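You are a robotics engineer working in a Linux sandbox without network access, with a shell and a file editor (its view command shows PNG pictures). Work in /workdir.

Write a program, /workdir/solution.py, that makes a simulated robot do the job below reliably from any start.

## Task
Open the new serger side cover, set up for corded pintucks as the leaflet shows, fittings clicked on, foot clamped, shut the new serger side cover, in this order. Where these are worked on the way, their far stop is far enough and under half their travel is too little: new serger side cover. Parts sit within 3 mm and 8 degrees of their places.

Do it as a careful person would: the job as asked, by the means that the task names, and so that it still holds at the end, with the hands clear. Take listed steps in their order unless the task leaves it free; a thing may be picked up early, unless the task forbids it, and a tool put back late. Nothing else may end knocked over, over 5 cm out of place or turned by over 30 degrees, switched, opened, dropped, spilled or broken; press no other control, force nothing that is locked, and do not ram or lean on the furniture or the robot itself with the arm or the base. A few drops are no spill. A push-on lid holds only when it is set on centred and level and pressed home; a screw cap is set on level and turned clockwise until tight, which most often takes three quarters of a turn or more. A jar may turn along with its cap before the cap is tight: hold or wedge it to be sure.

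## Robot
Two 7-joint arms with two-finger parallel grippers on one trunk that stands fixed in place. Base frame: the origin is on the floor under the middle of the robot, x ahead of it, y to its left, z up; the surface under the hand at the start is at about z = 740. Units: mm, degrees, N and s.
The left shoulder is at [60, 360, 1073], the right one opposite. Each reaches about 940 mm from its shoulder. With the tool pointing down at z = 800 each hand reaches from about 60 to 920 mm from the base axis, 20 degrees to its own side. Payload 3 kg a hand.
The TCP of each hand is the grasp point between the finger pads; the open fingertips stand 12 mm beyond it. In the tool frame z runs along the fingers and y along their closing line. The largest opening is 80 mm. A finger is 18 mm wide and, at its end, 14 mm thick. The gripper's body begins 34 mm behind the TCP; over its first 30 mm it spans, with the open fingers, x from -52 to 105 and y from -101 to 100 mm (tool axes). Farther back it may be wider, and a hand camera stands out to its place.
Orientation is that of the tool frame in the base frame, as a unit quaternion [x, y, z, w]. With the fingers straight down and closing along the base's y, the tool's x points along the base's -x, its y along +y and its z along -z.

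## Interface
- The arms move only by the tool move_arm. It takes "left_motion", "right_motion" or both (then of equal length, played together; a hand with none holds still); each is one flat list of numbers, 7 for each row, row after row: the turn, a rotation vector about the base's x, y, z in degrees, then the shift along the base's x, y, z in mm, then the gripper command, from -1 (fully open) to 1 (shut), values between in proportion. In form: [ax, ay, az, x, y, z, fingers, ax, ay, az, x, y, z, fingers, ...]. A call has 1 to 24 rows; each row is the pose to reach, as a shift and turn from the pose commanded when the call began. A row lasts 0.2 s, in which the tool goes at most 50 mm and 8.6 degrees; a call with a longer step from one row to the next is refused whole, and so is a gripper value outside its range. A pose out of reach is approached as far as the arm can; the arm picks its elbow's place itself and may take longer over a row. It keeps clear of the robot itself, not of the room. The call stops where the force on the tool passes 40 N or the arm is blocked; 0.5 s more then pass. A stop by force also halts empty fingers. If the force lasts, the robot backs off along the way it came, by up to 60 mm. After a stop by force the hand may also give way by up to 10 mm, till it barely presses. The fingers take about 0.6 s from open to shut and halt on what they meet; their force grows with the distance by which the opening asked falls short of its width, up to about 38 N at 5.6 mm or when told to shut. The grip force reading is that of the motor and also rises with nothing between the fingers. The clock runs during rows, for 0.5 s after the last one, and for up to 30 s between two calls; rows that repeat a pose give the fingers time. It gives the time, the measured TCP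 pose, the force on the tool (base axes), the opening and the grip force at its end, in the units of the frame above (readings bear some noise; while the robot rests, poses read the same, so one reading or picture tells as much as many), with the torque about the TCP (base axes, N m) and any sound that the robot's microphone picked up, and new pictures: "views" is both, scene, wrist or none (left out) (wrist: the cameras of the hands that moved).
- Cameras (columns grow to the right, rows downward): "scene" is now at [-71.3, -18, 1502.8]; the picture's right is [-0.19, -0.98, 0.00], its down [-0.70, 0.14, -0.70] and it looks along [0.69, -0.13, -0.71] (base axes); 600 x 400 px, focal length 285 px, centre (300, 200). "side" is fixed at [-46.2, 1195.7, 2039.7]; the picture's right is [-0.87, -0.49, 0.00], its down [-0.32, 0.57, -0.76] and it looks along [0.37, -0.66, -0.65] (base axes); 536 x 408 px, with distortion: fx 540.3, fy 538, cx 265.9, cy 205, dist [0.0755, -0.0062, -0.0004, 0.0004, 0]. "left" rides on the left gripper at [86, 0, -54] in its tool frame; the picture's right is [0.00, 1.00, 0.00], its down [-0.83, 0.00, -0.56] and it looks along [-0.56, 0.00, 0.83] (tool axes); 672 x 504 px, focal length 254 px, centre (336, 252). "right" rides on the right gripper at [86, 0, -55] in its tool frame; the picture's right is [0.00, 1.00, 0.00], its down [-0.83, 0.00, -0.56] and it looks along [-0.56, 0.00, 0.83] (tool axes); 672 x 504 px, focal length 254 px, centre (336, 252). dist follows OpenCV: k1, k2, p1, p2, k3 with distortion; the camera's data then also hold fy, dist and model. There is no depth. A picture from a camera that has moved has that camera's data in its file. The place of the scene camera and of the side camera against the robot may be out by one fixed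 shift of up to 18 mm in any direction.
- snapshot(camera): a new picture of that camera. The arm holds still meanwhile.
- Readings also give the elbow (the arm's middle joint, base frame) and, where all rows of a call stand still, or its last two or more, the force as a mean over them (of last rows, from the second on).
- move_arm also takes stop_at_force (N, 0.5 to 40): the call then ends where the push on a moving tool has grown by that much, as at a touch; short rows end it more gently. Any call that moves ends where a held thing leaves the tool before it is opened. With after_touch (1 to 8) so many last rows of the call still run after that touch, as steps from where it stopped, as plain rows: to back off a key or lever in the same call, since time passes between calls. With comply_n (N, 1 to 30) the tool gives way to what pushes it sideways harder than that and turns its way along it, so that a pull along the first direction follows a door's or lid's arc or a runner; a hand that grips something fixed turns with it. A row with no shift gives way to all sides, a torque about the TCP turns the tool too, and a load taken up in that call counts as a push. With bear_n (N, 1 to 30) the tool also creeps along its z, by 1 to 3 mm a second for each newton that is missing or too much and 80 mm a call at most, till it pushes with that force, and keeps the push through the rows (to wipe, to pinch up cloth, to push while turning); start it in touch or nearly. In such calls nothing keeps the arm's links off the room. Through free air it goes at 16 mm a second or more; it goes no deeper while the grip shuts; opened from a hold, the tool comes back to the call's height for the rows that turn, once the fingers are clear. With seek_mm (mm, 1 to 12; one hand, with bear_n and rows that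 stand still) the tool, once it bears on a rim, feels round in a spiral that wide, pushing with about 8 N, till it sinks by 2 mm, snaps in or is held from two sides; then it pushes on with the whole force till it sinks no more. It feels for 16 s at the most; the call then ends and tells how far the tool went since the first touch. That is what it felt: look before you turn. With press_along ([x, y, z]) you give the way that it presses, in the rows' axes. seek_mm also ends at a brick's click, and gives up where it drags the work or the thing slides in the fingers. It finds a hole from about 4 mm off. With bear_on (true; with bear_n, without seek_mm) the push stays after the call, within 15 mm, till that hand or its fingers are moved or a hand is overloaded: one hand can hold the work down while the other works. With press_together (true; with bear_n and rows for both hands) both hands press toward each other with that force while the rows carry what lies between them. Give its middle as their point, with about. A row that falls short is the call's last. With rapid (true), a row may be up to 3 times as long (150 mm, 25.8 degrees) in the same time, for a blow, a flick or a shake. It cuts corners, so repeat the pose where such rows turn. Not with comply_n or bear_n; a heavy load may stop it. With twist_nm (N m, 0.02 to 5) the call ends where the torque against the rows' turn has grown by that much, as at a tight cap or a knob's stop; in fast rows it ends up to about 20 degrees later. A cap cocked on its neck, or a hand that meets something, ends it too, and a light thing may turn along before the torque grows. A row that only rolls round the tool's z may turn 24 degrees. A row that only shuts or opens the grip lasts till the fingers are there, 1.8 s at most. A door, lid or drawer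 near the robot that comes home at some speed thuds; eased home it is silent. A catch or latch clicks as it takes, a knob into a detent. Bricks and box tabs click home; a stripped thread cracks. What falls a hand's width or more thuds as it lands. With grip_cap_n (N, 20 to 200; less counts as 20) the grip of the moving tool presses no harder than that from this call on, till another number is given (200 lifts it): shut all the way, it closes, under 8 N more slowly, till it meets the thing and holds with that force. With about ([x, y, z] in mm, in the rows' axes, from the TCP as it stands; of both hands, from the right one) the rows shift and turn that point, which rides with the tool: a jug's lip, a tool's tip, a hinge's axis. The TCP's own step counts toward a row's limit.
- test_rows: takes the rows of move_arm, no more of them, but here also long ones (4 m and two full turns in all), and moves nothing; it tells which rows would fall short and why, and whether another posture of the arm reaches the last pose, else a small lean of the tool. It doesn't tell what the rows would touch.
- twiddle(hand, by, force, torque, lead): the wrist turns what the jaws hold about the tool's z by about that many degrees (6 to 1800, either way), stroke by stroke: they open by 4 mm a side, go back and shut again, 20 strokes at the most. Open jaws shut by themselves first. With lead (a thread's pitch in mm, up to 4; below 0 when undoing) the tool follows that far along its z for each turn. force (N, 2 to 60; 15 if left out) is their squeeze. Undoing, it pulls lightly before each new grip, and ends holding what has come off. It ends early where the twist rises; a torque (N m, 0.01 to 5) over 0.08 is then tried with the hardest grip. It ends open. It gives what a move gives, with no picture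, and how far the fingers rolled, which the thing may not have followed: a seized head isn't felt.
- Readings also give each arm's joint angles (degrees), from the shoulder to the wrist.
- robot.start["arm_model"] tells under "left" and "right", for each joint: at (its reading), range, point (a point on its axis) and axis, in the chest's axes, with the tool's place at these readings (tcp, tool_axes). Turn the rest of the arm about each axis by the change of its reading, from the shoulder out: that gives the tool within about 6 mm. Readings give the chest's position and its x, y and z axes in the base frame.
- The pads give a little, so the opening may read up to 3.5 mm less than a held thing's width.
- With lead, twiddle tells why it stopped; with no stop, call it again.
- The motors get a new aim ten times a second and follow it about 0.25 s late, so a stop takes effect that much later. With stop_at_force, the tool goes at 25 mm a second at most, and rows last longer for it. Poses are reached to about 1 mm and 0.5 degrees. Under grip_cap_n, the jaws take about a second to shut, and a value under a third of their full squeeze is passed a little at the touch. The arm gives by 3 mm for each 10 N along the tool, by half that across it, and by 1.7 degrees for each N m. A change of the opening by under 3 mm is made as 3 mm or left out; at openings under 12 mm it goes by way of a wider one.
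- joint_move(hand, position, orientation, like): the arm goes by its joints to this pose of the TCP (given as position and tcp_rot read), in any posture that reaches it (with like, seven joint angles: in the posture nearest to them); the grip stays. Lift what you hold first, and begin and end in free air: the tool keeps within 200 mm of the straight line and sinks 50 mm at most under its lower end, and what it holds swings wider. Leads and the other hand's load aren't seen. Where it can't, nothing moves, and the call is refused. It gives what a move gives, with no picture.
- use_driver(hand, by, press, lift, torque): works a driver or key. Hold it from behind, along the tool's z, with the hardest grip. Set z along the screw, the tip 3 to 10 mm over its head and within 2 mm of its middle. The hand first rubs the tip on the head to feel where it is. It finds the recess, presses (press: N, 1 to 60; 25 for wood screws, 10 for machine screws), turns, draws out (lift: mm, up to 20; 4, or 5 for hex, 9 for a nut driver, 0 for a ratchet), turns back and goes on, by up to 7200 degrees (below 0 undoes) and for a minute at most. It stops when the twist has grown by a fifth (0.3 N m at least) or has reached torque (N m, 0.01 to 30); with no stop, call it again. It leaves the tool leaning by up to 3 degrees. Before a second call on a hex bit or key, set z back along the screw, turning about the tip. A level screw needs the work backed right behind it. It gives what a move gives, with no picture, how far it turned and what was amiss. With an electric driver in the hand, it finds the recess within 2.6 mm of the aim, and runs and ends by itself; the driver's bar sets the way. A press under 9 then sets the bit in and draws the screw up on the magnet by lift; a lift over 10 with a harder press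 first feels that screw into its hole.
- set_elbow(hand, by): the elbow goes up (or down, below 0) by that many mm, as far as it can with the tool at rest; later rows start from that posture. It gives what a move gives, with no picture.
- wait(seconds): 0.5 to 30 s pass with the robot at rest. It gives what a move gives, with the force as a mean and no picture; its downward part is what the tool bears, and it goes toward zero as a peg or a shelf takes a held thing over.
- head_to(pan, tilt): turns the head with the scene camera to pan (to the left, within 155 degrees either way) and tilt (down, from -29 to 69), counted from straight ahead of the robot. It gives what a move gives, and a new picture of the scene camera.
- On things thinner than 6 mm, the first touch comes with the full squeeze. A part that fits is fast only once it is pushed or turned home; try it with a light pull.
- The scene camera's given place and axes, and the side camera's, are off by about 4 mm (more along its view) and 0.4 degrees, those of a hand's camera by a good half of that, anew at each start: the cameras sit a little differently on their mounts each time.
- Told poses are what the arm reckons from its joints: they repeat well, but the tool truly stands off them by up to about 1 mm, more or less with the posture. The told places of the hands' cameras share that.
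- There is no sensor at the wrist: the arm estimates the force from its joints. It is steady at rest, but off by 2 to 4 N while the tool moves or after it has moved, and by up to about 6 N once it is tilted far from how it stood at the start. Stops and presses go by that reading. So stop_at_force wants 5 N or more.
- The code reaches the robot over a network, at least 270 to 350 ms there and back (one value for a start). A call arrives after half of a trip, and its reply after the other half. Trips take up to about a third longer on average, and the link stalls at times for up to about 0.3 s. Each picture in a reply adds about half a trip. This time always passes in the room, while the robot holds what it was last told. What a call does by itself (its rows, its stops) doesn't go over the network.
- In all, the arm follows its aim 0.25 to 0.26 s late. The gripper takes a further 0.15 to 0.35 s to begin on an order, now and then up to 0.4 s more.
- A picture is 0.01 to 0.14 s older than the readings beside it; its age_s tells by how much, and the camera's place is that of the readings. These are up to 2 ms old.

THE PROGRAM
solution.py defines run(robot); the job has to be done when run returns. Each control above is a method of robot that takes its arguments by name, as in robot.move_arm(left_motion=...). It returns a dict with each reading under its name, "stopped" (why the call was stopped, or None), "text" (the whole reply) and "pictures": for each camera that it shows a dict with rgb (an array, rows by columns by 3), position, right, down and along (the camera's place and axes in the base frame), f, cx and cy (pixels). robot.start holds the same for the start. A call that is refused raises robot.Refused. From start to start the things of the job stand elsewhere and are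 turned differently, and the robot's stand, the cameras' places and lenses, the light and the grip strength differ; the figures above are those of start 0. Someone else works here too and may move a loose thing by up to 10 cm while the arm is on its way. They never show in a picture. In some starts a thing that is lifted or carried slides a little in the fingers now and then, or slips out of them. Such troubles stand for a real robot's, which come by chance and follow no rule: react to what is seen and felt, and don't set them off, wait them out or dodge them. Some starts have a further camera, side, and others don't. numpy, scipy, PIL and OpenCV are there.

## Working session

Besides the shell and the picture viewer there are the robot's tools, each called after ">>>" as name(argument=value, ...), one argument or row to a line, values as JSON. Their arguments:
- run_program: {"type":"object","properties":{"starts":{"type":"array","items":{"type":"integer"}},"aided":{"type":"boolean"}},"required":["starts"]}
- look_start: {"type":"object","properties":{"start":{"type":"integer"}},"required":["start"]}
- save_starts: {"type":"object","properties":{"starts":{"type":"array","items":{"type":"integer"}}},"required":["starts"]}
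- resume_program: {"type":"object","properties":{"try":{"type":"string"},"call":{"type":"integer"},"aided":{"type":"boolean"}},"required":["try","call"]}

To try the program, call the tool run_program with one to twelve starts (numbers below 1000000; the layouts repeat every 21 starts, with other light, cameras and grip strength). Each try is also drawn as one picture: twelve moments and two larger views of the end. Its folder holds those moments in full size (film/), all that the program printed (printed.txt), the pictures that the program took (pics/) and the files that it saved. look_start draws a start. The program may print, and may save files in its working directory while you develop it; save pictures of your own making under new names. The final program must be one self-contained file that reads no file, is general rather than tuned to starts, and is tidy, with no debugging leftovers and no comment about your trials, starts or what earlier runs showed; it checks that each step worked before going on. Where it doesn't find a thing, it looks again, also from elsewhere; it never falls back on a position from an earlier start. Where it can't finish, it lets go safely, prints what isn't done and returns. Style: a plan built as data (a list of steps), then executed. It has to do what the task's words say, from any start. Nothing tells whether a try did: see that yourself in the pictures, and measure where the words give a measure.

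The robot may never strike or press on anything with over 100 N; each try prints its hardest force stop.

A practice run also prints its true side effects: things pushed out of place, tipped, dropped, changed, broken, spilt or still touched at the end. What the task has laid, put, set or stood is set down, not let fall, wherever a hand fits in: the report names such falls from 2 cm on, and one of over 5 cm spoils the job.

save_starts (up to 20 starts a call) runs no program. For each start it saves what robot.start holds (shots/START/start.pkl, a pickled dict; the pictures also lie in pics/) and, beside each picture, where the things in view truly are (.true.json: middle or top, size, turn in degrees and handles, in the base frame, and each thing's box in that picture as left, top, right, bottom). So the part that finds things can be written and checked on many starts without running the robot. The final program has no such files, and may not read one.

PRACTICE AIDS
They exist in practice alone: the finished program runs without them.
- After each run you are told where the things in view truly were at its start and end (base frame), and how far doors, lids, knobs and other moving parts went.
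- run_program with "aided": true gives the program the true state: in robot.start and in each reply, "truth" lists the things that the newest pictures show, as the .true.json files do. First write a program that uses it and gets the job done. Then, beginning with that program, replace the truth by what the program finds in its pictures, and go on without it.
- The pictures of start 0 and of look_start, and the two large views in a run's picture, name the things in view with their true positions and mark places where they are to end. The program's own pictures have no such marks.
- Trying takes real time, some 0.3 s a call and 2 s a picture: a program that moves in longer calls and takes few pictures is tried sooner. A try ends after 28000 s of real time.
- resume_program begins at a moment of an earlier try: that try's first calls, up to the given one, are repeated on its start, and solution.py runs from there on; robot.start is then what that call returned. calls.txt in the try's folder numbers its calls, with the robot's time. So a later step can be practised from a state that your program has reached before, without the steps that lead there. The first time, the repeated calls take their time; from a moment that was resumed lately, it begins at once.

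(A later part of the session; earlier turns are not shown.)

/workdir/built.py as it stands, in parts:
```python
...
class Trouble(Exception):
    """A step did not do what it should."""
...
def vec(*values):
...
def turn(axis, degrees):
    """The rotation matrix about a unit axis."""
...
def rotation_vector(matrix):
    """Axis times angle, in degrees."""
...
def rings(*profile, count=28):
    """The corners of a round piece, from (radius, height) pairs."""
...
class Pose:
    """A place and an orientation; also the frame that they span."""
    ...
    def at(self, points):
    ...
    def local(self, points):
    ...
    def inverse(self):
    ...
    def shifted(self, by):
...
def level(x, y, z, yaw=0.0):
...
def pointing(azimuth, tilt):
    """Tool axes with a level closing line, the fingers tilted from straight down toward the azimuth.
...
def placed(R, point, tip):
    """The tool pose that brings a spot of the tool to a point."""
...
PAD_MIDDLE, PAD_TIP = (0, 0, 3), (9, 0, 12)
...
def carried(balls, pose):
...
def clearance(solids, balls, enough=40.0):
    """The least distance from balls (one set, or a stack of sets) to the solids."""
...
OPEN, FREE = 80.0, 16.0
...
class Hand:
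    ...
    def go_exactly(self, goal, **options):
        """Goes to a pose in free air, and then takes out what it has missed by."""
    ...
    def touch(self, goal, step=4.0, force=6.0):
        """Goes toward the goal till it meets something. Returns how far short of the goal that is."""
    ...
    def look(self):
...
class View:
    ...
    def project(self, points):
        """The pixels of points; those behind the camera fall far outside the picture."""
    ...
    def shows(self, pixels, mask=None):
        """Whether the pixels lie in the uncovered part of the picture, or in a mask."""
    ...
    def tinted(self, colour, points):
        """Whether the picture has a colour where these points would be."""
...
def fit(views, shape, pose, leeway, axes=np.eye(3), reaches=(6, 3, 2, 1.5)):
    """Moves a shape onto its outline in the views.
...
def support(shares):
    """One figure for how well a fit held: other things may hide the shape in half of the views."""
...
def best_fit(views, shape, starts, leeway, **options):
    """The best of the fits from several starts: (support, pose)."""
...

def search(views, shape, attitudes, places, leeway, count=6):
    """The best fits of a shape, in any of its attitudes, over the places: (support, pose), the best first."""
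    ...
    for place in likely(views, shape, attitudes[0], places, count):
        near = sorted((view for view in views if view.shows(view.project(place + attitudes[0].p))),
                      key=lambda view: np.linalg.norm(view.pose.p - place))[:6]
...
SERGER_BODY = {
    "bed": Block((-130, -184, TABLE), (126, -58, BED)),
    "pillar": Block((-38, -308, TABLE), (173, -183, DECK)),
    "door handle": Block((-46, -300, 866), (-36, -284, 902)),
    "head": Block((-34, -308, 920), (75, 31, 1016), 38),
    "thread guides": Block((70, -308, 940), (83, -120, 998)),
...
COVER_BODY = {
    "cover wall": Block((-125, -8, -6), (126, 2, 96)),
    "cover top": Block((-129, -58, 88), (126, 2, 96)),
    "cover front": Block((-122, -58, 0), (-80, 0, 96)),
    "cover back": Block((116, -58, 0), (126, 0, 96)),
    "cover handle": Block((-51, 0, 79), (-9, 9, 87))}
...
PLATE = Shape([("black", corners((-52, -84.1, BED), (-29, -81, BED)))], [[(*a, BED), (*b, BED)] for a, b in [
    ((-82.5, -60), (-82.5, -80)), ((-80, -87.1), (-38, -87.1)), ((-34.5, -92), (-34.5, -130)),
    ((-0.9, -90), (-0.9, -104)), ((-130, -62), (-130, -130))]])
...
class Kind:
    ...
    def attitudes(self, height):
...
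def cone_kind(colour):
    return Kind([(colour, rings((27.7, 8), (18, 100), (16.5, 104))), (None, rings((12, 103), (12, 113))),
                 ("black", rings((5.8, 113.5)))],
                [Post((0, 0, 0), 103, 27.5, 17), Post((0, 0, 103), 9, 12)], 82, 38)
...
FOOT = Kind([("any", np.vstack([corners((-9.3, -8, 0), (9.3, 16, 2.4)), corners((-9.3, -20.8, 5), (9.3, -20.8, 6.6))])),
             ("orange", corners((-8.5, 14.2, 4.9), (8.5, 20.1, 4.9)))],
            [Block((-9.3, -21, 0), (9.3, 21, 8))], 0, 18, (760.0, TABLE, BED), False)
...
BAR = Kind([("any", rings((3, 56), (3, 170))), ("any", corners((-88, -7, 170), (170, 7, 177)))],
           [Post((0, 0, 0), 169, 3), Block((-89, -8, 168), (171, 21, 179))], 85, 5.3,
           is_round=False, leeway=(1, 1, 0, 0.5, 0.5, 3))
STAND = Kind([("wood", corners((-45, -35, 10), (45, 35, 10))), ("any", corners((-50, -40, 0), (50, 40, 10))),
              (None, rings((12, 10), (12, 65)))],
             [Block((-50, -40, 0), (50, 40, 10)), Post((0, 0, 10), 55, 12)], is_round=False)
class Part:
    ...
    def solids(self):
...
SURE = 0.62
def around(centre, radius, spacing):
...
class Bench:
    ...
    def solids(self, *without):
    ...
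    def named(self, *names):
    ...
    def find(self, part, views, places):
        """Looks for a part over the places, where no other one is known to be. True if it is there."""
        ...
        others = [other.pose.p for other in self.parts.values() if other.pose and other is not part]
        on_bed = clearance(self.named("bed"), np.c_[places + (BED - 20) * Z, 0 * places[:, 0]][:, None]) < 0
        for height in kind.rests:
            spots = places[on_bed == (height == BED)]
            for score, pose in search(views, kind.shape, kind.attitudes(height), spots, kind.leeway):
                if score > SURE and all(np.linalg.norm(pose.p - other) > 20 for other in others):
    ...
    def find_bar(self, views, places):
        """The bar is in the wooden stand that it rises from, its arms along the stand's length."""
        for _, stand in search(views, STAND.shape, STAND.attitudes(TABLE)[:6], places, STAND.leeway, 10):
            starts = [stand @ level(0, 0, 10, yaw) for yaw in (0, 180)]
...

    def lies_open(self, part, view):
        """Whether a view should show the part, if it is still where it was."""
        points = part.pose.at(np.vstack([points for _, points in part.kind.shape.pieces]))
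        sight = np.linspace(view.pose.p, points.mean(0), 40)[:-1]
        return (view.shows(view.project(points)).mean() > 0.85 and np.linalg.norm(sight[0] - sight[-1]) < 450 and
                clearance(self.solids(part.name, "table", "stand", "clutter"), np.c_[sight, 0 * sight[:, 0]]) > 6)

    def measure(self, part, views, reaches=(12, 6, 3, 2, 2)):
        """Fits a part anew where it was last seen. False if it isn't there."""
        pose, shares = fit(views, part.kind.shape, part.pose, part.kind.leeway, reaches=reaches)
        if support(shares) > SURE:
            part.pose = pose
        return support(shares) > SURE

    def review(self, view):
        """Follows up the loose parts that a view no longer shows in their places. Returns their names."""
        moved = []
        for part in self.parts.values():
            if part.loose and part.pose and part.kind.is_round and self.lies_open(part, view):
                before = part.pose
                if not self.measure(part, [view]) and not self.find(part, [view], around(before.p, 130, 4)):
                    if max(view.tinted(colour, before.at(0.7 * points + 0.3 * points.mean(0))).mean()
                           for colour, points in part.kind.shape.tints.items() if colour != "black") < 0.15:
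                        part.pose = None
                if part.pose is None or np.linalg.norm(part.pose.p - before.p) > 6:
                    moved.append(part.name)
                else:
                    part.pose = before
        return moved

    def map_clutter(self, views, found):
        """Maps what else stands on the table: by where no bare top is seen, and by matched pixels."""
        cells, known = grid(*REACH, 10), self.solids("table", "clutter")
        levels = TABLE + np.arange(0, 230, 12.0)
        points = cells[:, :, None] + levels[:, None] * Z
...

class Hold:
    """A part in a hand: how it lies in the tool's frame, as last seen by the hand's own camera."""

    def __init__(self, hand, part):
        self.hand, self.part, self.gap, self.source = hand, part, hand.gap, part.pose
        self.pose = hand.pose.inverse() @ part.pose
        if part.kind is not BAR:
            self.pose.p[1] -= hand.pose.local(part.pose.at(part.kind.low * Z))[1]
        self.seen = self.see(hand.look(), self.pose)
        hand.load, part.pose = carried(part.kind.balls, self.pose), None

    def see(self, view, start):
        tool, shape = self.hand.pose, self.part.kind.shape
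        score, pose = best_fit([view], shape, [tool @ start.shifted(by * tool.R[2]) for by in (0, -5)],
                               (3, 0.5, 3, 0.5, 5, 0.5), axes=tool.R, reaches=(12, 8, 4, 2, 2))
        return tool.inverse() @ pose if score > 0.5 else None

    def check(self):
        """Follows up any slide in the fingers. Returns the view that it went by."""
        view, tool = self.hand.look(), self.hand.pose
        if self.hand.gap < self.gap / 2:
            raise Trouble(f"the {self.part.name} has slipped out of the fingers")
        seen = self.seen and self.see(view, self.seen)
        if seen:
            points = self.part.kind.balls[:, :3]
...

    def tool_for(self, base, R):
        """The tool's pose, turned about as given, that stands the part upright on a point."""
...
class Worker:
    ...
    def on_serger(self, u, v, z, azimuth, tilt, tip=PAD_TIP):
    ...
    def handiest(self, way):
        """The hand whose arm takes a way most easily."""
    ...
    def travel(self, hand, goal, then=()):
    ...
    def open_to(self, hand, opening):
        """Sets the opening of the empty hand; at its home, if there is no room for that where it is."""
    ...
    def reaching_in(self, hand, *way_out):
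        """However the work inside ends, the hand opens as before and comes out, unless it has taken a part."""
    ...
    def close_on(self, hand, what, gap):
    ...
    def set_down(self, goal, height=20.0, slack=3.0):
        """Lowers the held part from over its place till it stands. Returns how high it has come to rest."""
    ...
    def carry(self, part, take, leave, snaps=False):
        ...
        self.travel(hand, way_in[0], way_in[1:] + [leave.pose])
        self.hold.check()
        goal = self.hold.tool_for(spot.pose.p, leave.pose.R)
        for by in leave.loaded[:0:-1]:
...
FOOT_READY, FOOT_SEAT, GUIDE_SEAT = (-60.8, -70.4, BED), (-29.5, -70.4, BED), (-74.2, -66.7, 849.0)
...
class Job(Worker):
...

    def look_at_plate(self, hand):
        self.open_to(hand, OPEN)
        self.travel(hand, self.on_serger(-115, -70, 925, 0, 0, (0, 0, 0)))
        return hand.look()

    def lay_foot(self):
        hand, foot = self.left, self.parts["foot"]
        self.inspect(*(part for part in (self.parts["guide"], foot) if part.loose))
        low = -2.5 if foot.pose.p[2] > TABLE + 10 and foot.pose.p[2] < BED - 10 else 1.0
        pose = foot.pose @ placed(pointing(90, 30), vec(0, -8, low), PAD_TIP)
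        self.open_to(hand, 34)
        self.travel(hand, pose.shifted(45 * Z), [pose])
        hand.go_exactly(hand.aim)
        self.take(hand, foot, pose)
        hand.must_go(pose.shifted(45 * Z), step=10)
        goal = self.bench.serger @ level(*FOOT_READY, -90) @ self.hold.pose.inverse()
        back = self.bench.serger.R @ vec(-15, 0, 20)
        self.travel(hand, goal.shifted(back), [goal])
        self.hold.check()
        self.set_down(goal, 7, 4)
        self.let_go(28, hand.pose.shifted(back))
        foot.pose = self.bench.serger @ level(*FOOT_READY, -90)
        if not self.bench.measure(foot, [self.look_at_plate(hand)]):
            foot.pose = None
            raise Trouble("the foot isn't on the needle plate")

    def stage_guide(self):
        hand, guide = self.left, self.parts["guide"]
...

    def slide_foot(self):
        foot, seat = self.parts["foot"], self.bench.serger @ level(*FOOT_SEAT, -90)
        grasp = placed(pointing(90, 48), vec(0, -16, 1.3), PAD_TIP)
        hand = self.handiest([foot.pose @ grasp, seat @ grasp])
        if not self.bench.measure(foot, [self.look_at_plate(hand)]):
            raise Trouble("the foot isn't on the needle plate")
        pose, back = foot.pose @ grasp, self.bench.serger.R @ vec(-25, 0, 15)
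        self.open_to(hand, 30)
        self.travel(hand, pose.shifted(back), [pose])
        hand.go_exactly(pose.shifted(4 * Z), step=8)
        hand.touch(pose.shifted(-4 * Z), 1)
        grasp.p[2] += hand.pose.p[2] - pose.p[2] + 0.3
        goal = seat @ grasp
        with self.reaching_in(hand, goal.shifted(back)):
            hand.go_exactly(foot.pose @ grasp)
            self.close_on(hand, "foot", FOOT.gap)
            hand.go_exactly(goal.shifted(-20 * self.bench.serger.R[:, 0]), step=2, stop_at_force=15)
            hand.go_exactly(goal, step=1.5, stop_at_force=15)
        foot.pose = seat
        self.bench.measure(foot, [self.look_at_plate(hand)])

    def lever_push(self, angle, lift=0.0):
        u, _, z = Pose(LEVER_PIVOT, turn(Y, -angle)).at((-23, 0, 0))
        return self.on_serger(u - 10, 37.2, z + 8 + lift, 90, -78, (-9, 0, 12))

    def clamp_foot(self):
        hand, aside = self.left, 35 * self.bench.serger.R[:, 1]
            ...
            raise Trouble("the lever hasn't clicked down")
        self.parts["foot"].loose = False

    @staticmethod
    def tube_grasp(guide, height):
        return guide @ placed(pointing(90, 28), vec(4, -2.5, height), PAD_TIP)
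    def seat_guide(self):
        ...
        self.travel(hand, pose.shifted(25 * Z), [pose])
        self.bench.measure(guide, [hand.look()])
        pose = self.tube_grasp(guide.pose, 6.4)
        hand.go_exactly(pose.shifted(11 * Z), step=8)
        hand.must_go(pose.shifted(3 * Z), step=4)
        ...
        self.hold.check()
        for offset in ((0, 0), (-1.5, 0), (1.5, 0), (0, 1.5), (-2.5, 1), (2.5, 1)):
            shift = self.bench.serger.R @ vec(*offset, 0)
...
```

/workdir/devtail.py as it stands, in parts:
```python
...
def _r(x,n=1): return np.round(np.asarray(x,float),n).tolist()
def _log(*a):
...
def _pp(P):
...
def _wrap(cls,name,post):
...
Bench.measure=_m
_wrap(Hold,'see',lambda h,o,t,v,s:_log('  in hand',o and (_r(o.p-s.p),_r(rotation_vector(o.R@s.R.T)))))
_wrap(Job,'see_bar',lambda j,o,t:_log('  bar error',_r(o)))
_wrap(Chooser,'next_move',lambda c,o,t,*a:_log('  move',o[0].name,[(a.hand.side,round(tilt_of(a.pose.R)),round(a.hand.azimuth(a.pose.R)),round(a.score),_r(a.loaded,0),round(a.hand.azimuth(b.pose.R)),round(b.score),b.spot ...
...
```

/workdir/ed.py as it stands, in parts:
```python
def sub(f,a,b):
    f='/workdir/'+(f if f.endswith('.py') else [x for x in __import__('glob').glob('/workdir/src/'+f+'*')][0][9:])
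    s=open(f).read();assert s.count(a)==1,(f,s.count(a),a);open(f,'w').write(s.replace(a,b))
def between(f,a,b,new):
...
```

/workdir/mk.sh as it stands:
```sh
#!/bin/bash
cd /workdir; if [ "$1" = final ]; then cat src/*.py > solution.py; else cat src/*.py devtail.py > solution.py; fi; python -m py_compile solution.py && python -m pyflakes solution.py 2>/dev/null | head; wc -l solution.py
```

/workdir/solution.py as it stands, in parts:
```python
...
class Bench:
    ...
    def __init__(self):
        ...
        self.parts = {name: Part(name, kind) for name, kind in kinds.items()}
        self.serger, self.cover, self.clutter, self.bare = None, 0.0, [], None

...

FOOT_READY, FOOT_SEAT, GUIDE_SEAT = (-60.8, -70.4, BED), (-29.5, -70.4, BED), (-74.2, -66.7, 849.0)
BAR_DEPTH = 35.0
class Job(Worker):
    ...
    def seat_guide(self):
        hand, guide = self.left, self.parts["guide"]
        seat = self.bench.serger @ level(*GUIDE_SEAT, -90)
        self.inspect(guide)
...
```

View /workdir/v/a.png

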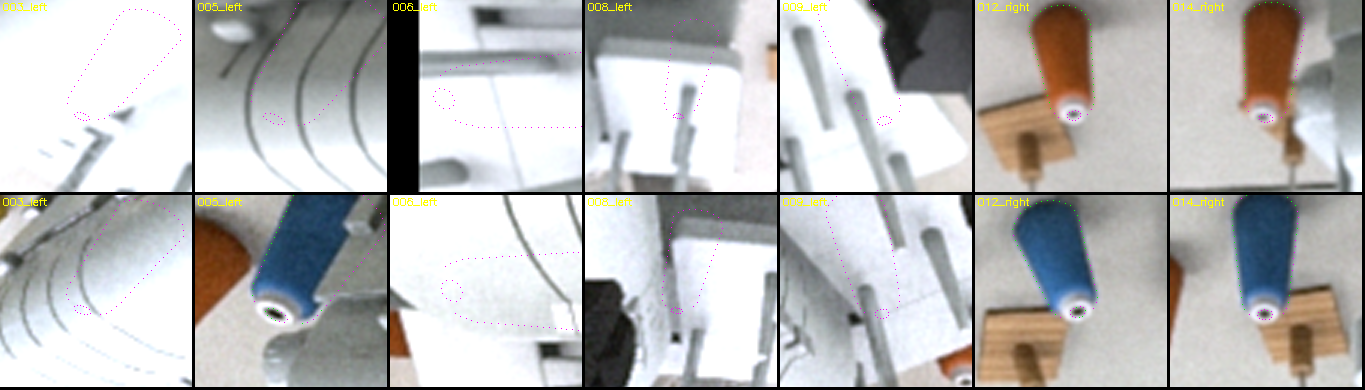

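```bash
cd /workdir && export OMP_NUM_THREADS=1 && cat > /tmp/e.py <<'E'
import sys;sys.path.insert(0,'/workdir')
from ed import *
sub('g_parts','("black", rings((5.8, 113.5)))','("any", rings((5.8, 113.5)))')
sub('f_fit','''def search(views, shape, attitudes, places, leeway, count=6):''','''def in_sight(view, point, solids, margin=0.0):
    """Whether a point is in the picture, with none of the solids before it."""
    sight = np.linspace(view.pose.p, point, 40)[:-1]
    return view.shows(view.project(point)) and clearance(solids, np.c_[sight, 0 * sight[:, 0]]) > margin


def search(views, shape, attitudes, places, leeway, solids, count=6):''')
sub('f_fit','''if view.shows(view.project(place + attitudes[0].p))),''','''if in_sight(view, place + attitudes[0].p + 15 * Z, solids)),''')
sub('h_bench','search(views, kind.shape, kind.attitudes(height), spots, kind.leeway):','search(views, kind.shape, kind.attitudes(height), spots, kind.leeway, machine):')
sub('h_bench','''        on_bed = clearance''','''        machine = self.named(*SERGER_BODY, *COVER_BODY)
        on_bed = clearance''')
sub('h_bench','places, STAND.leeway, 10):','places, STAND.leeway, [], 10):')
between('h_bench','    def lies_open','    def map_clutter','''    def lies_open(self, part, view):
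        """Whether a view should show the part, if it is still where it was."""
        points = part.pose.at(np.vstack([points for _, points in part.kind.shape.pieces]))
        return (view.shows(view.project(points)).mean() > 0.85 and np.linalg.norm(view.pose.p - part.pose.p) < 450 and
                in_sight(view, points.mean(0), self.solids(part.name, "table", "stand", "clutter"), 6))

    def measure(self, part, views, reaches=(12, 6, 3, 2, 2)):
        """Fits a part anew where it was last seen. False if it isn't there."""
        pose, shares = fit(views, part.kind.shape, part.pose, part.kind.leeway, reaches=reaches)
        if support(shares) > SURE:
            part.pose = pose
        return support(shares) > SURE

    def review(self, view):
        """Follows up the loose parts that a view no longer shows in their places. Returns their names."""
        moved = []
        for part in self.parts.values():
            if part.loose and part.pose and part.kind.is_round and self.lies_open(part, view):
                before, (colour, points) = part.pose, part.kind.shape.pieces[0]
                if view.tinted(colour, before.at(0.8 * points + 0.2 * points.mean(0))).mean() < 0.45:
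                    if not (self.measure(part, [view]) or self.find(part, [view], around(before.p, 130, 4))):
                        part.pose = None
                    if part.pose and np.linalg.norm(part.pose.p - before.p) < 6:
                        part.pose = before
                    else:
                        moved.append(part.name)
        return moved

    def plate_frame(self, view):
        """The serger's frame as one close view of the needle plate shows it."""
        frame, shares = fit([view], PLATE, self.serger, (2, 2, 1, 0, 0, 0.5), reaches=(5, 3, 2, 1.5))
        return frame if support(shares) > SURE else self.serger

''')
between('j_work','class Hold:','    def tool_for','''class Hold:
    """A part in a hand, and how it lies in the tool's frame."""

    def __init__(self, hand, part):
        self.hand, self.part, self.gap, self.source = hand, part, hand.gap, part.pose
        self.pose = hand.pose.inverse() @ part.pose
        if part.kind is not BAR:
            self.pose.p[1] -= hand.pose.local(part.pose.at(part.kind.low * Z))[1]
        hand.load, part.pose = carried(part.kind.balls, self.pose), None

    def check(self):
        """Looks at the part in the fingers, and follows up any slide."""
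        view, tool, shape = self.hand.look(), self.hand.pose, self.part.kind.shape
        if self.hand.gap < self.gap / 2:
            raise Trouble(f"the {self.part.name} has slipped out of the fingers")
        still, _ = best_fit([view], shape, [tool @ self.pose], (0.4, 0.4, 0.4, 0.2, 0.2, 0.2), reaches=(3, 2))
        starts = [tool @ Pose((0, 0, 0), turn(Y, lean)) @ self.pose for lean in (0, -6, 6)]
        score, pose = best_fit([view], shape, [start.shifted(-by * Z) for start in starts for by in (0, 4, 8)],
                               (2, 0.5, 2, 0.5, 3, 0.5), axes=tool.R, reaches=(6, 4, 2, 2))
        if score > max(still + 0.2, SURE):
            self.pose = tool.inverse() @ pose
            self.hand.load = carried(self.part.kind.balls, self.pose)

''')
between('k_job','    def look_at_plate','    def lay_foot','''    def look_at_plate(self, hand):
        """A close view of the needle plate, and the serger's frame as it shows it."""
        self.open_to(hand, OPEN)
        self.travel(hand, self.on_serger(-115, -70, 925, 0, 0, (0, 0, 0)))
        view = hand.look()
        return view, self.bench.plate_frame(view)

    def see_foot(self, hand):
        """Measures the foot against the needle plate. Returns how far it is from its seat."""
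        foot, serger, (view, plate) = self.parts["foot"], self.bench.serger, self.look_at_plate(hand)
        expected = plate @ serger.inverse() @ foot.pose
        score, pose = best_fit([view], FOOT.shape, [expected.shifted(by * plate.R[:, 0]) for by in (0, -3, 3, -7)],
                               (3, 3, 0, 0, 0, 4), reaches=(6, 4, 2, 1.5))
        if score < 0.55:
            foot.pose = None
            raise Trouble("the foot isn't on the needle plate")
        foot.pose = serger @ plate.inverse() @ pose
        return serger.at(FOOT_SEAT) - foot.pose.p

''')
sub('k_job','''        self.hold.check()
        self.set_down(goal, 7, 4)''','''        self.set_down(goal, 9, 4)''')
sub('k_job','''        if not self.bench.measure(foot, [self.look_at_plate(hand)]):
            foot.pose = None
            raise Trouble("the foot isn't on the needle plate")

    def stage''','''        self.see_foot(hand)

    def stage''')
sub('k_job','''        self.hold.check()
        self.set_down(goal, 7)''','''        self.set_down(goal, 9)''')
between('k_job','    def slide_foot','    def lever_push','''    def slide_foot(self):
        foot, seat = self.parts["foot"], self.bench.serger @ level(*FOOT_SEAT, -90)
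        grasp, back = placed(pointing(90, 48), vec(0, -16, 1.3), PAD_TIP), self.bench.serger.R @ vec(-25, 0, 15)
        hand = self.handiest([foot.pose @ grasp, seat @ grasp])
        self.see_foot(hand)
        pose, goal = foot.pose @ grasp, seat @ grasp
        for _ in range(4):
            self.open_to(hand, 30)
            self.travel(hand, pose.shifted(back), [pose])
            hand.go_exactly(pose.shifted(4 * Z), step=8)
            hand.touch(pose.shifted(-4 * Z), 1)
            lift = (hand.pose.p[2] - pose.p[2] + 0.3) * Z
            with self.reaching_in(hand, goal.shifted(back)):
                hand.go_exactly(pose.shifted(lift))
                self.close_on(hand, "foot", FOOT.gap)
                if np.linalg.norm(goal.p - pose.p) > 22:
                    hand.go_exactly(goal.shifted(lift - 20 * self.bench.serger.R[:, 0]), step=2, stop_at_force=15)
                hand.go_exactly(goal.shifted(lift), step=1.5, stop_at_force=15)
            foot.pose = seat
            error = self.see_foot(hand)
            if np.linalg.norm(error) < 0.8:
                return
            pose, goal = goal, goal.shifted(error)
        raise Trouble("the foot doesn't come to its place under the presser bar")

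''')
sub('k_job','''        self.parts["foot"].loose = False
''','''        self.parts["foot"].loose = False
        if np.linalg.norm(self.see_foot(hand)) > 2.5:
            raise Trouble("the foot has been pushed from its place")
''')
sub('k_job','''        self.bench.measure(guide, [hand.look()])
        pose = self.tube_grasp(guide.pose, 6.4)
''','')
sub('k_job','''        self.hold.check()
        for offset''','''        for offset''')
sub('devtail.py',"""_wrap(Hold,'see',lambda h,o,t,v,s:_log('  in hand',o and (_r(o.p-s.p),_r(rotation_vector(o.R@s.R.T)))))""",
"""_chk=Hold.check
def _ck(h):
    s=h.pose;_VIEWS[-1]['next_hold']=(s.p,s.R);o=_chk(h);_VIEWS[-1]['hold']=(h.part.name,s.p,s.R)
    if h.pose is not s: _log('  SLID in hand',_r(h.pose.p-s.p),_r(rotation_vector(h.pose.R@s.R.T)))
    return o
Hold.check=_ck
_wrap(Job,'see_foot',lambda j,o,t,*a:_log('  foot',_pp(j.parts['foot'].pose)))""")
E
python /tmp/e.py; python t_bench.py 2>&1 | tail -12 | cut -c1-260; ./mk.sh
```

```text
0 [] [ 0.2 -0.2] 19.94 gui 0.2/-3 100, foo 0.4/0 92, ree 0.6 92, cap 1.3 100, bar 2.0/1 84, sta 0.3/0 84, hol 0.6 100, hol 0.7 100, hol 1.3 87, ora 1.5 93, yel 1.2 97, blu 1.7 98 13s 2s
13 [] [-0.1  0.6] 20.04 gui 0.5/0 98, foo 0.7/-1 93, ree 0.5 88, cap 0.7 100, bar 2.3/-0 95, sta 2.0/-1 90, hol 0.9 100, hol 1.0 99, hol 0.6 98, ora 0.8 99, yel 0.5 97, blu 1.4 91 15s 2s
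1 [] [-0.8  0.6] 20.07 gui 1.1/0 100, foo 0.5/0 97, ree 1.1 87, cap 0.3 96, bar 1.8/0 88, sta 2.1/-0 92, hol 1.3 100, hol 1.4 97, hol 0.9 93, ora 1.1 74, yel 0.4 85, blu 0.4 83 13s 2s
2 ['foot'] [0.  0.4] 20.05 gui 1.0/0 99, ree 1.0 90, cap 0.4 100, bar 0.6/-0 95, sta 0.9/0 96, hol 0.2 100, hol 0.3 98, hol 0.3 98, ora 1.0 95, yel 0.8 96, blu 2.0 86 14s 2s
4 [] [ 0.3 -1.2] 19.89 gui 1.1/0 100, foo 1.0/-0 98, ree 1.4 88, cap 2.5 100, bar 2.2/-0 90, sta 2.1/-0 95, hol 1.2 100, hol 1.7 98, hol 2.0 78, ora 2.7 95, yel 1.6 97, blu 1.6 85 14s 3s
6 [] [-1.   0.3] 20.01 gui 1.6/-0 100, foo 1.6/0 98, ree 1.3 89, cap 1.4 100, bar 1.1/1 88, sta 1.8/-180 84, hol 1.0 100, hol 1.7 100, hol 1.8 100, ora 1.6 94, yel 0.9 96, blu 0.6 85 14s 2s
9 [] [-0.5 -0.1] 19.98 gui 1.5/-4 100, foo 1.4/-1 93, ree 0.3 88, cap 0.3 100, bar 0.4/-0 86, sta 0.5/1 90, hol 0.9 100, hol 0.4 99, hol 0.2 90, ora 1.7 94, yel 0.9 96, blu 1.2 82 14s 3s
15 [] [0.1 0.9] 19.97 gui 1.1/-2 100, foo 1.0/0 97, ree 0.8 89, cap 1.2 100, bar 1.0/-1 94, sta 1.9/0 96, hol 0.8 99, hol 1.3 100, hol 0.7 98, ora 0.4 96, yel 0.5 98, blu 2.0 86 15s 2s
17 [] [ 0.3 -0.3] 19.92 gui 1.6/0 100, foo 1.2/1 92, ree 1.1 85, cap 1.5 96, bar 2.0/0 88, sta 1.8/0 88, hol 1.2 100, hol 1.0 100, hol 1.2 100, ora 0.7 89, yel 0.8 93, blu 1.1 79 13s 3s
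19 [] [ 0.3 -0.3] 20.03 gui 1.0/-1 100, foo 0.2/0 98, ree 1.2 84, cap 0.7 100, bar 0.2/0 90, sta 0.6/-0 86, hol 1.3 100, hol 0.4 100, hol 1.2 91, ora 0.9 94, yel 1.7 100, blu 1.7 78 14s 2s
2033 solution.py
```

```bash
cd /workdir && export OMP_NUM_THREADS=1 && grep -c "def see_foot" solution.py && cat > /tmp/e.py <<'E'
import sys;sys.path.insert(0,'/workdir')
from ed import *
sub('k_job','''        view = hand.look()
        return view, self.bench.plate_frame(view)
''','''        view = hand.look()
        self.bench.find_plate(view)
        return view
''')
sub('k_job','''        """A close view of the needle plate, and the serger's frame as it shows it."""
''','')
sub('k_job','''        foot, serger, (view, plate) = self.parts["foot"], self.bench.serger, self.look_at_plate(hand)
''','''        view = self.look_at_plate(hand)
        foot, serger, plate = self.parts["foot"], self.bench.serger, self.bench.plate
''')
sub('h_bench','''    def plate_frame(self, view):
        """The serger's frame as one close view of the needle plate shows it."""''','''    def find_plate(self, view):
        """Notes the serger's frame as one close view of the needle plate shows it."""''')
sub('h_bench','''        return frame if support(shares) > SURE else self.serger''','''        self.plate = frame if support(shares) > SURE else self.serger''')
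sub('h_bench','self.serger, self.cover, self.clutter, self.bare = None, 0.0, [], None','self.serger, self.plate, self.cover, self.clutter, self.bare = None, None, 0.0, [], None')
sub('k_job','seat = self.bench.serger @ level(*GUIDE_SEAT, -90)','seat = self.bench.plate @ level(*GUIDE_SEAT, -90)')
sub('k_job','GUIDE_SEAT = (-60.8, -70.4, BED), (-29.5, -70.4, BED), (-74.2, -66.7, 849.0)','GUIDE_SEAT = (-60.8, -70.4, BED), (-29.5, -70.2, BED), (-74.4, -66.6, 849.0)')
sub('devtail.py',"_wrap(Job,'see_bar'","_wrap(Bench,'find_plate',lambda b,o,t,v:_log('  plate',_pp(b.plate)))\n_wrap(Job,'see_bar'")
E
python /tmp/e.py; ./mk.sh
```

```text
1
2035 solution.py
```

>>> run_program(
  starts=[0,1],
)

```text
start 0: the program ran to its end; ended at 1132 s after 548 calls; force stops 2, the hardest at 42 N; side effects: none; picture: runs/033_start0/film.png
truly, at the start (base frame, mm): new serger side cover middle [479.0, 31.0, 809.0], turned to -0.0 degrees (shut 0.0, open 55.0); corded tuck foot middle [593.0, 250.0, 764.0], turned -81.0 degrees; cone holder middle [605.0, -250.0, 762.0], turned -110.0 degrees; serger cone middle [760.0, -444.0, 796.0], turned -95.0 degrees; cone holder middle [587.0, -406.0, 762.0], turned -95.0 degrees; serger cone middle [675.0, -543.0, 796.0], turned -88.0 degrees; cone holder middle [547.0, -521.0, 762.0], turned -95.0 degrees; serger cone middle [663.0, -399.0, 796.0], turned -106.0 degrees; cord reel middle [394.0, -301.0, 758.0], turned -106.0 degrees; pintuck guide middle [605.0, 200.0, 763.0], turned -81.0 degrees; reel cap middle [512.0, -310.0, 746.0], turned -103.0 degrees; thread bar middle [830.0, -279.0, 840.0], turned -177.0 degrees; new serger stitch length dial middle [622.0, -233.0, 962.0], turned to 90.0 degrees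 (shut 0.0, open 180.0); new serger hem selector middle [571.0, -182.0, 964.0], slid to -0.0 (shut 0.0, open 14.0); new serger presser foot lever middle [491.0, 98.0, 912.0], turned to 0.0 degrees (shut 0.0, open 50.0); new serger speed slider middle [526.0, -50.0, 959.0], slid to 0.0 (shut 0.0, open 20.0)
truly, at the end (base frame, mm): new serger side cover middle [461.0, 79.0, 806.0], turned to 55.0 degrees (shut 0.0, open 55.0); corded tuck foot middle [514.0, -6.0, 859.0], turned -71.0 degrees; cone holder middle [771.0, -193.0, 971.0], turned -99.0 degrees; serger cone middle [725.0, -53.0, 1009.0], turned -93.0 degrees; cone holder middle [725.0, -53.0, 971.0], turned -90.0 degrees; serger cone middle [750.0, -121.0, 1009.0], turned -73.0 degrees; cone holder middle [750.0, -121.0, 971.0], turned 125.0 degrees; serger cone middle [772.0, -193.0, 1009.0], turned -123.0 degrees; cord reel middle [686.0, -230.0, 967.0], turned 94.0 degrees; pintuck guide middle [470.0, -18.0, 856.0], turned -69.0 degrees; reel cap middle [685.0, -230.0, 991.0], turned -73.0 degrees; thread bar middle [767.0, -232.0, 769.0], turned -62.0 degrees; new serger stitch length dial middle [622.0, -233.0, 962.0], turned to 90.0 degrees (shut 0.0, open 180.0); padded arm middle [684.0, -656.0, 807.0], turned -90.0 degrees; new serger hem selector middle [571.0, -182.0, 964.0], slid to -0.0 (shut 0.0, open 14.0)
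truly, parts that move: new serger side cover turns from 0 (shut) to 55 (open) degrees: -0 at the start, -0 to 55 on the way, 55 at the end; new serger stitch length dial turns from 0 (shut) to 180 (open) degrees: 90 at the start, 90 to 90 on the way, 90 at the end; new serger hem selector slides from 0 (shut) to 14 (open) mm: -0 at the start, -0 to -0 on the way, -0 at the end; new serger presser foot lever turns from 0 (shut) to 50 (open) degrees: 0 at the start, 0 to 50 on the way, 50 at the end; new serger speed slider slides from 0 (shut) to 20 (open) mm: 0 at the start, 0 to 0 on the way, 0 at the end; new serger threading door turns from 0 (shut) to 85 (open) degrees: -0 at the start, -0 to -0 on the way, -0 at the end; new serger needle bar slides from 0 (shut) to 14 (open) mm: -0 at the start, -0 to -0 on the way, -0 at the end; new serger presser bar slides from 0 (shut) to 7 (open) mm: 0 at the start, 0 to 6.5 on the way, 6.5 at the end
[179] trouble: click the guide into its pocket: the left hand was stopped: stopped (left hand): the held thing left the tool; the commanded pose is now the measured one
[250] trouble: click the guide into its pocket: the guide hasn't snapped in
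[257] trouble: click the guide into its pocket: the guide isn't to be seen
[505] trouble: stand the thread bar in the mast: joint_move was refused: it found no way there; nothing moved
[515] trouble: stand the thread bar in the mast: the bar isn't where it was
([bar], mast)
                 ~~~~~~~~~~~~~~~~~~~~~~~~~~~~~~~~~~~~~~~~~~~~~~~~~~~~~~^^^^^^^^^^^^^
  File "solution.py", line 1980, in g
    t=_time.process_time();out=f(self,*a,**k);post(self,out,_time.process_time()-t,*a,**k);return out
                               ~^^^^^^^^^^^^^
  File "solution.py", line 1384, in next_move
    score, part, legs = self.carries(parts, target)
                        ~~~~~~~~~~~~^^^^^^^^^^^^^^^
  File "solution.py", line 1365, in carries
    score, legs = self.carry(part, source, goal)
                  ~~~~~~~~~~^^^^^^^^^^^^^^^^^^^^
  File "solution.py", line 1347, in carry
    take = self.stance(hand, part.kind, source, tilt, part.name)
  File "solution.py", line 1299, in stance
    poses = [kind.grasp(spot.pose.p, hand.middle + roll, tilt) for roll in rolls]
                        ^^^^^^^^^^^
AttributeError: 'NoneType' object has no attribute 'p'

calls 548 cpu 82

start 1: the program ran to its end; ended at 1080 s after 540 calls; force stops 0; side effects: none; picture: runs/033_start1/film.png
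truly, at the start (base frame, mm): new serger side cover middle [479.0, 31.0, 809.0], turned to -0.0 degrees (shut 0.0, open 55.0); corded tuck foot middle [540.0, 351.0, 764.0], turned -122.0 degrees; cone holder middle [505.0, -313.0, 762.0], turned -121.0 degrees; serger cone middle [785.0, -312.0, 796.0], turned -88.0 degrees; cone holder middle [658.0, -373.0, 762.0], turned -93.0 degrees; serger cone middle [746.0, -524.0, 796.0], turned -126.0 degrees; cone holder middle [514.0, -512.0, 762.0], turned -77.0 degrees; serger cone middle [545.0, -224.0, 796.0], turned -102.0 degrees; cord reel middle [395.0, -276.0, 758.0], turned -111.0 degrees; pintuck guide middle [517.0, 305.0, 763.0], turned -122.0 degrees; reel cap middle [590.0, -345.0, 746.0], turned -56.0 degrees; thread bar middle [972.0, -294.0, 840.0], turned -154.0 degrees; new serger hem selector middle [571.0, -182.0, 964.0], slid to -0.0 (shut 0.0, open 14.0); new serger stitch length dial middle [622.0, -233.0, 962.0], turned to 90.0 degrees (shut 0.0, open 180.0); new serger presser foot lever middle [491.0, 98.0, 912.0], turned to 0.0 degrees (shut 0.0, open 50.0); new serger speed slider middle [526.0, -50.0, 959.0], slid to 0.0 (shut 0.0, open 20.0)
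truly, at the end (base frame, mm): new serger side cover middle [461.0, 79.0, 806.0], turned to 55.0 degrees (shut 0.0, open 55.0); corded tuck foot middle [514.0, -6.0, 859.0], turned -71.0 degrees; cone holder middle [726.0, -52.0, 971.0], turned -120.0 degrees; serger cone middle [725.0, -52.0, 1009.0], turned -138.0 degrees; cone holder middle [771.0, -194.0, 971.0], turned -123.0 degrees; serger cone middle [750.0, -121.0, 1009.0], turned -111.0 degrees; cone holder middle [750.0, -120.0, 971.0], turned 148.0 degrees; serger cone middle [771.0, -194.0, 1009.0], turned -77.0 degrees; cord reel middle [685.0, -229.0, 967.0], turned -174.0 degrees; pintuck guide middle [470.0, -18.0, 856.0], turned -71.0 degrees; reel cap middle [685.0, -230.0, 991.0], turned -24.0 degrees; thread bar middle [405.0, -458.0, 751.0], turned -94.0 degrees; new serger stitch length dial middle [622.0, -233.0, 962.0], turned to 90.0 degrees (shut 0.0, open 180.0); new serger hem selector middle [571.0, -182.0, 964.0], slid to -0.0 (shut 0.0, open 14.0)
truly, parts that move: new serger side cover turns from 0 (shut) to 55 (open) degrees: -0 at the start, -0 to 55 on the way, 55 at the end; new serger hem selector slides from 0 (shut) to 14 (open) mm: -0 at the start, -0 to -0 on the way, -0 at the end; new serger stitch length dial turns from 0 (shut) to 180 (open) degrees: 90 at the start, 90 to 90 on the way, 90 at the end; new serger presser foot lever turns from 0 (shut) to 50 (open) degrees: 0 at the start, 0 to 50 on the way, 50 at the end; new serger speed slider slides from 0 (shut) to 20 (open) mm: 0 at the start, 0 to 0 on the way, 0 at the end; new serger threading door turns from 0 (shut) to 85 (open) degrees: -0 at the start, -0 to -0 on the way, -0 at the end; new serger needle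 bar slides from 0 (shut) to 14 (open) mm: -0 at the start, -0 to -0 on the way, -0 at the end; new serger presser bar slides from 0 (shut) to 7 (open) mm: 0 at the start, 0 to 6.6 on the way, 6.6 at the end
[352] trouble: stand the thread bar in the mast: the bar isn't where it was
[434] trouble: turn the bar's long arm to the left and click it home: the thread bar isn't to be seen in the mast
[459] trouble: turn the bar's long arm to the left and click it home: the thread bar isn't to be seen in the mast
[483] trouble: turn the bar's long arm to the left and click it home: the thread bar isn't to be seen in the mast
[513] trouble: turn the bar's long arm to the left and click it home: the thread bar isn't to be seen in the mast
[537] trouble: turn the bar's long arm to the left and click it home: the thread bar isn't to be seen in the mast
[540] not done: turn the bar's long arm to the left and click it home; shut the side cover; take the hands clear
calls 540 cpu 53
```

```bash
cd /workdir && ./lg.sh 033 0 100 275 | grep -v "ROUTE\|  look\|grip (" | cut -c1-170
```

```text
[106 t229]   call move_arm right [-79.9, -70.5, 870.1] F [-2.6, 1.1, 2.6] gap 29.6 [] stopped in row 9 (right hand): the force on the tool changed by as much as was asked
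[106 t229]   touch short 3.1 [-79.9, -70.5, 870.1]
[122 t261]   plate [-0.1, 0.3, 0.4] yaw 0.1 lean 0.0
[122 t261]   foot [-28.8, -70.7, 855.0] yaw -89.2 lean 0.0
[131 t283]   call move_arm right [-48.7, -69.5, 870.1] F [-2.4, 1.2, 1.7] gap 30.0 [] stopped in row 9 (right hand): the force on the tool changed by as much as was asked
[131 t283]   touch short 3.2 [-48.7, -69.5, 870.1]
[145 t310]   plate [-0.2, 0.3, 0.2] yaw 0.1 lean 0.0
[145 t310]   foot [-29.2, -70.2, 855.0] yaw -90.0 lean 0.0
[145 t310] ##### done: slide the foot under the presser bar
[152 t328]   call move_arm left [-28.2, 47.9, 917.0] F [1.0, -1.2, 1.8] gap 0.0 ['heard: click']  
[161 t344]   plate [-0.1, 0.0, 0.1] yaw 0.1 lean 0.0
[161 t344]   foot [-29.4, -70.1, 855.0] yaw -89.7 lean 0.0
[161 t344] ##### done: clamp the foot with the lever
[165 t352]   measure inspect guide True [-60.5, 260.1, 740.0] yaw -99.3 lean 0.0 by [-0.5, 0.5, 0.0] [0.98]
[174 t370]   call move_arm left [-61.8, 256.0, 760.6] F [1.5, 0.3, 1.2] gap 14.1 [] stopped in row 7 (left hand): the force on the tool changed by as much as was asked; t
[174 t370]   touch short 3.4 [-61.8, 256.0, 760.6]
[179 t381]   call joint_move left [146.6, 328.1, 1071.2] F [-0.2, 0.8, -0.3] gap 0.0 ['heard: thud'] stopped (left hand): the held thing left the tool; the commanded pose
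[179 t381] ##### trouble: click the guide into its pocket: the left hand was stopped: stopped (left hand): the held thing left the tool; the commanded pose is now the mea
[211 t441]   find guide False None 7.3s
[211 t441]   find guide True [228.7, 345.6, 740.0] yaw -78.8 lean 0.0 7.3s
[216 t465]   measure inspect guide True [228.0, 345.0, 740.0] yaw -79.2 lean 0.0 by [-0.5, -0.8, 0.0] [1.0]
[222 t476]   call move_arm left [228.2, 340.9, 760.7] F [0.6, 0.8, -0.7] gap 14.1 [] stopped in row 9 (left hand): the force on the tool changed by as much as was asked; 
[222 t476]   touch short 3.5 [228.2, 340.9, 760.7]
[224 t479]   call move_arm left [228.9, 341.4, 761.7] F [1.2, 0.3, 0.7] gap 9.5 [] stopped in row 1 (left hand): the force on the tool passed its limit at 40 N (the readi
[233 t497]   call move_arm left [-75.0, -71.1, 868.7] F [1.4, -0.1, -0.2] gap 0.0 [] stopped in row 8 (left hand): the force on the tool changed by as much as was asked; 
[233 t497]   touch short 1.7 [-75.0, -71.1, 868.7]
[233 t497]   set_down height -1.4
[238 t506]   touch short 0.6 [-72.5, -70.6, 875.9]
[247 t520]   call move_arm left [-71.8, -68.6, 868.8] F [0.9, 1.3, -0.8] gap 2.7 [] stopped in row 3 (left hand): the force on the tool passed its limit at 42 N (the read
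[248 t521]   press False [-71.9, -71.1, 868.6]
[250 t525] ##### trouble: click the guide into its pocket: the guide hasn't snapped in
[251 t527]   plan left [-42.4, -82.9, 922.0] az 0 tilt 0 None 0.0s [77.0, 17.0, -31.0, 130.0, -37.0, 30.0, 99.0]
[251 t527]   plan left [-61.8, -75.9, 928.5] az 0 tilt 15 None 0.0s [77.0, 17.0, -31.0, 130.0, -37.0, 30.0, 99.0]
[251 t527]   plan left [-60.5, -102.7, 922.0] az -45 tilt 0 None 0.0s [77.0, 17.0, -31.0, 130.0, -37.0, 30.0, 99.0]
[251 t527]   plan left [-69.2, -84.0, 928.5] az -45 tilt 15 None 0.0s [77.0, 17.0, -31.0, 130.0, -37.0, 30.0, 99.0]
[251 t527]   plan left [-87.3, -103.8, 922.0] az -90 tilt 0 None 0.0s [77.0, 17.0, -31.0, 130.0, -37.0, 30.0, 99.0]
[251 t527]   plan left [-80.2, -84.5, 928.5] az -90 tilt 15 None 0.0s [77.0, 17.0, -31.0, 130.0, -37.0, 30.0, 99.0]
[251 t527]   plan left [-42.4, -82.9, 967.0] az 0 tilt 0 None 0.0s [77.0, 17.0, -31.0, 130.0, -37.0, 30.0, 99.0]
[257 t536]   measure inspect guide False [-75.3, -70.9, 847.0] yaw -90.2 lean 0.3 by [0.0, 0.0, 0.0] [0.0]
[257 t536]   find guide False [-75.3, -70.9, 847.0] yaw -90.2 lean 0.3 0.0s
[257 t536] ##### trouble: click the guide into its pocket: the guide isn't to be seen
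  File "solution.py", line 2031, in run
    try: _run(robot)
         ~~~~^^^^^^^
  File "solution.py", line 1951, in run
    if not carry_out(job, *step):
           ~~~~~~~~~^^^^^^^^^^^^
  File "solution.py", line 1940, in carry_out
    action(job, *arguments)
    ~~~~~~^^^^^^^^^^^^^^^^^
  File "solution.py", line 1844, in raise_bar
    part, legs = Chooser(self.bench, (self.right, self.left)).next_move([bar], mast)
                 ~~~~~~~~~~~~~~~~~~~~~~~~~~~~~~~~~~~~~~~~~~~~~~~~~~~~~~^^^^^^^^^^^^^
  File "solution.py", line 1980, in g
    t=_time.process_time();out=f(self,*a,**k);post(self,out,_time.process_time()-t,*a,**k);return out
                               ~^^^^^^^^^^^^^
  File "solution.py", line 1384, in next_move
    score, part, legs = self.carries(parts, target)
                        ~~~~~~~~~~~~^^^^^^^^^^^^^^^
  File "solution.py", line 1365, in carries
    score, legs = self.carry(part, source, goal)
                  ~~~~~~~~~~^^^^^^^^^^^^^^^^^^^^
  File "solution.py", line 1347, in carry
    take = self.stance(hand, part.kind, source, tilt, part.name)
  File "solution.py", line 1299, in stance
    poses = [kind.grasp(spot.pose.p, hand.middle + roll, tilt) for roll in rolls]
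                        ^^^^^^^^^^^
AttributeError: 'NoneType' object has no attribute 'p'
```

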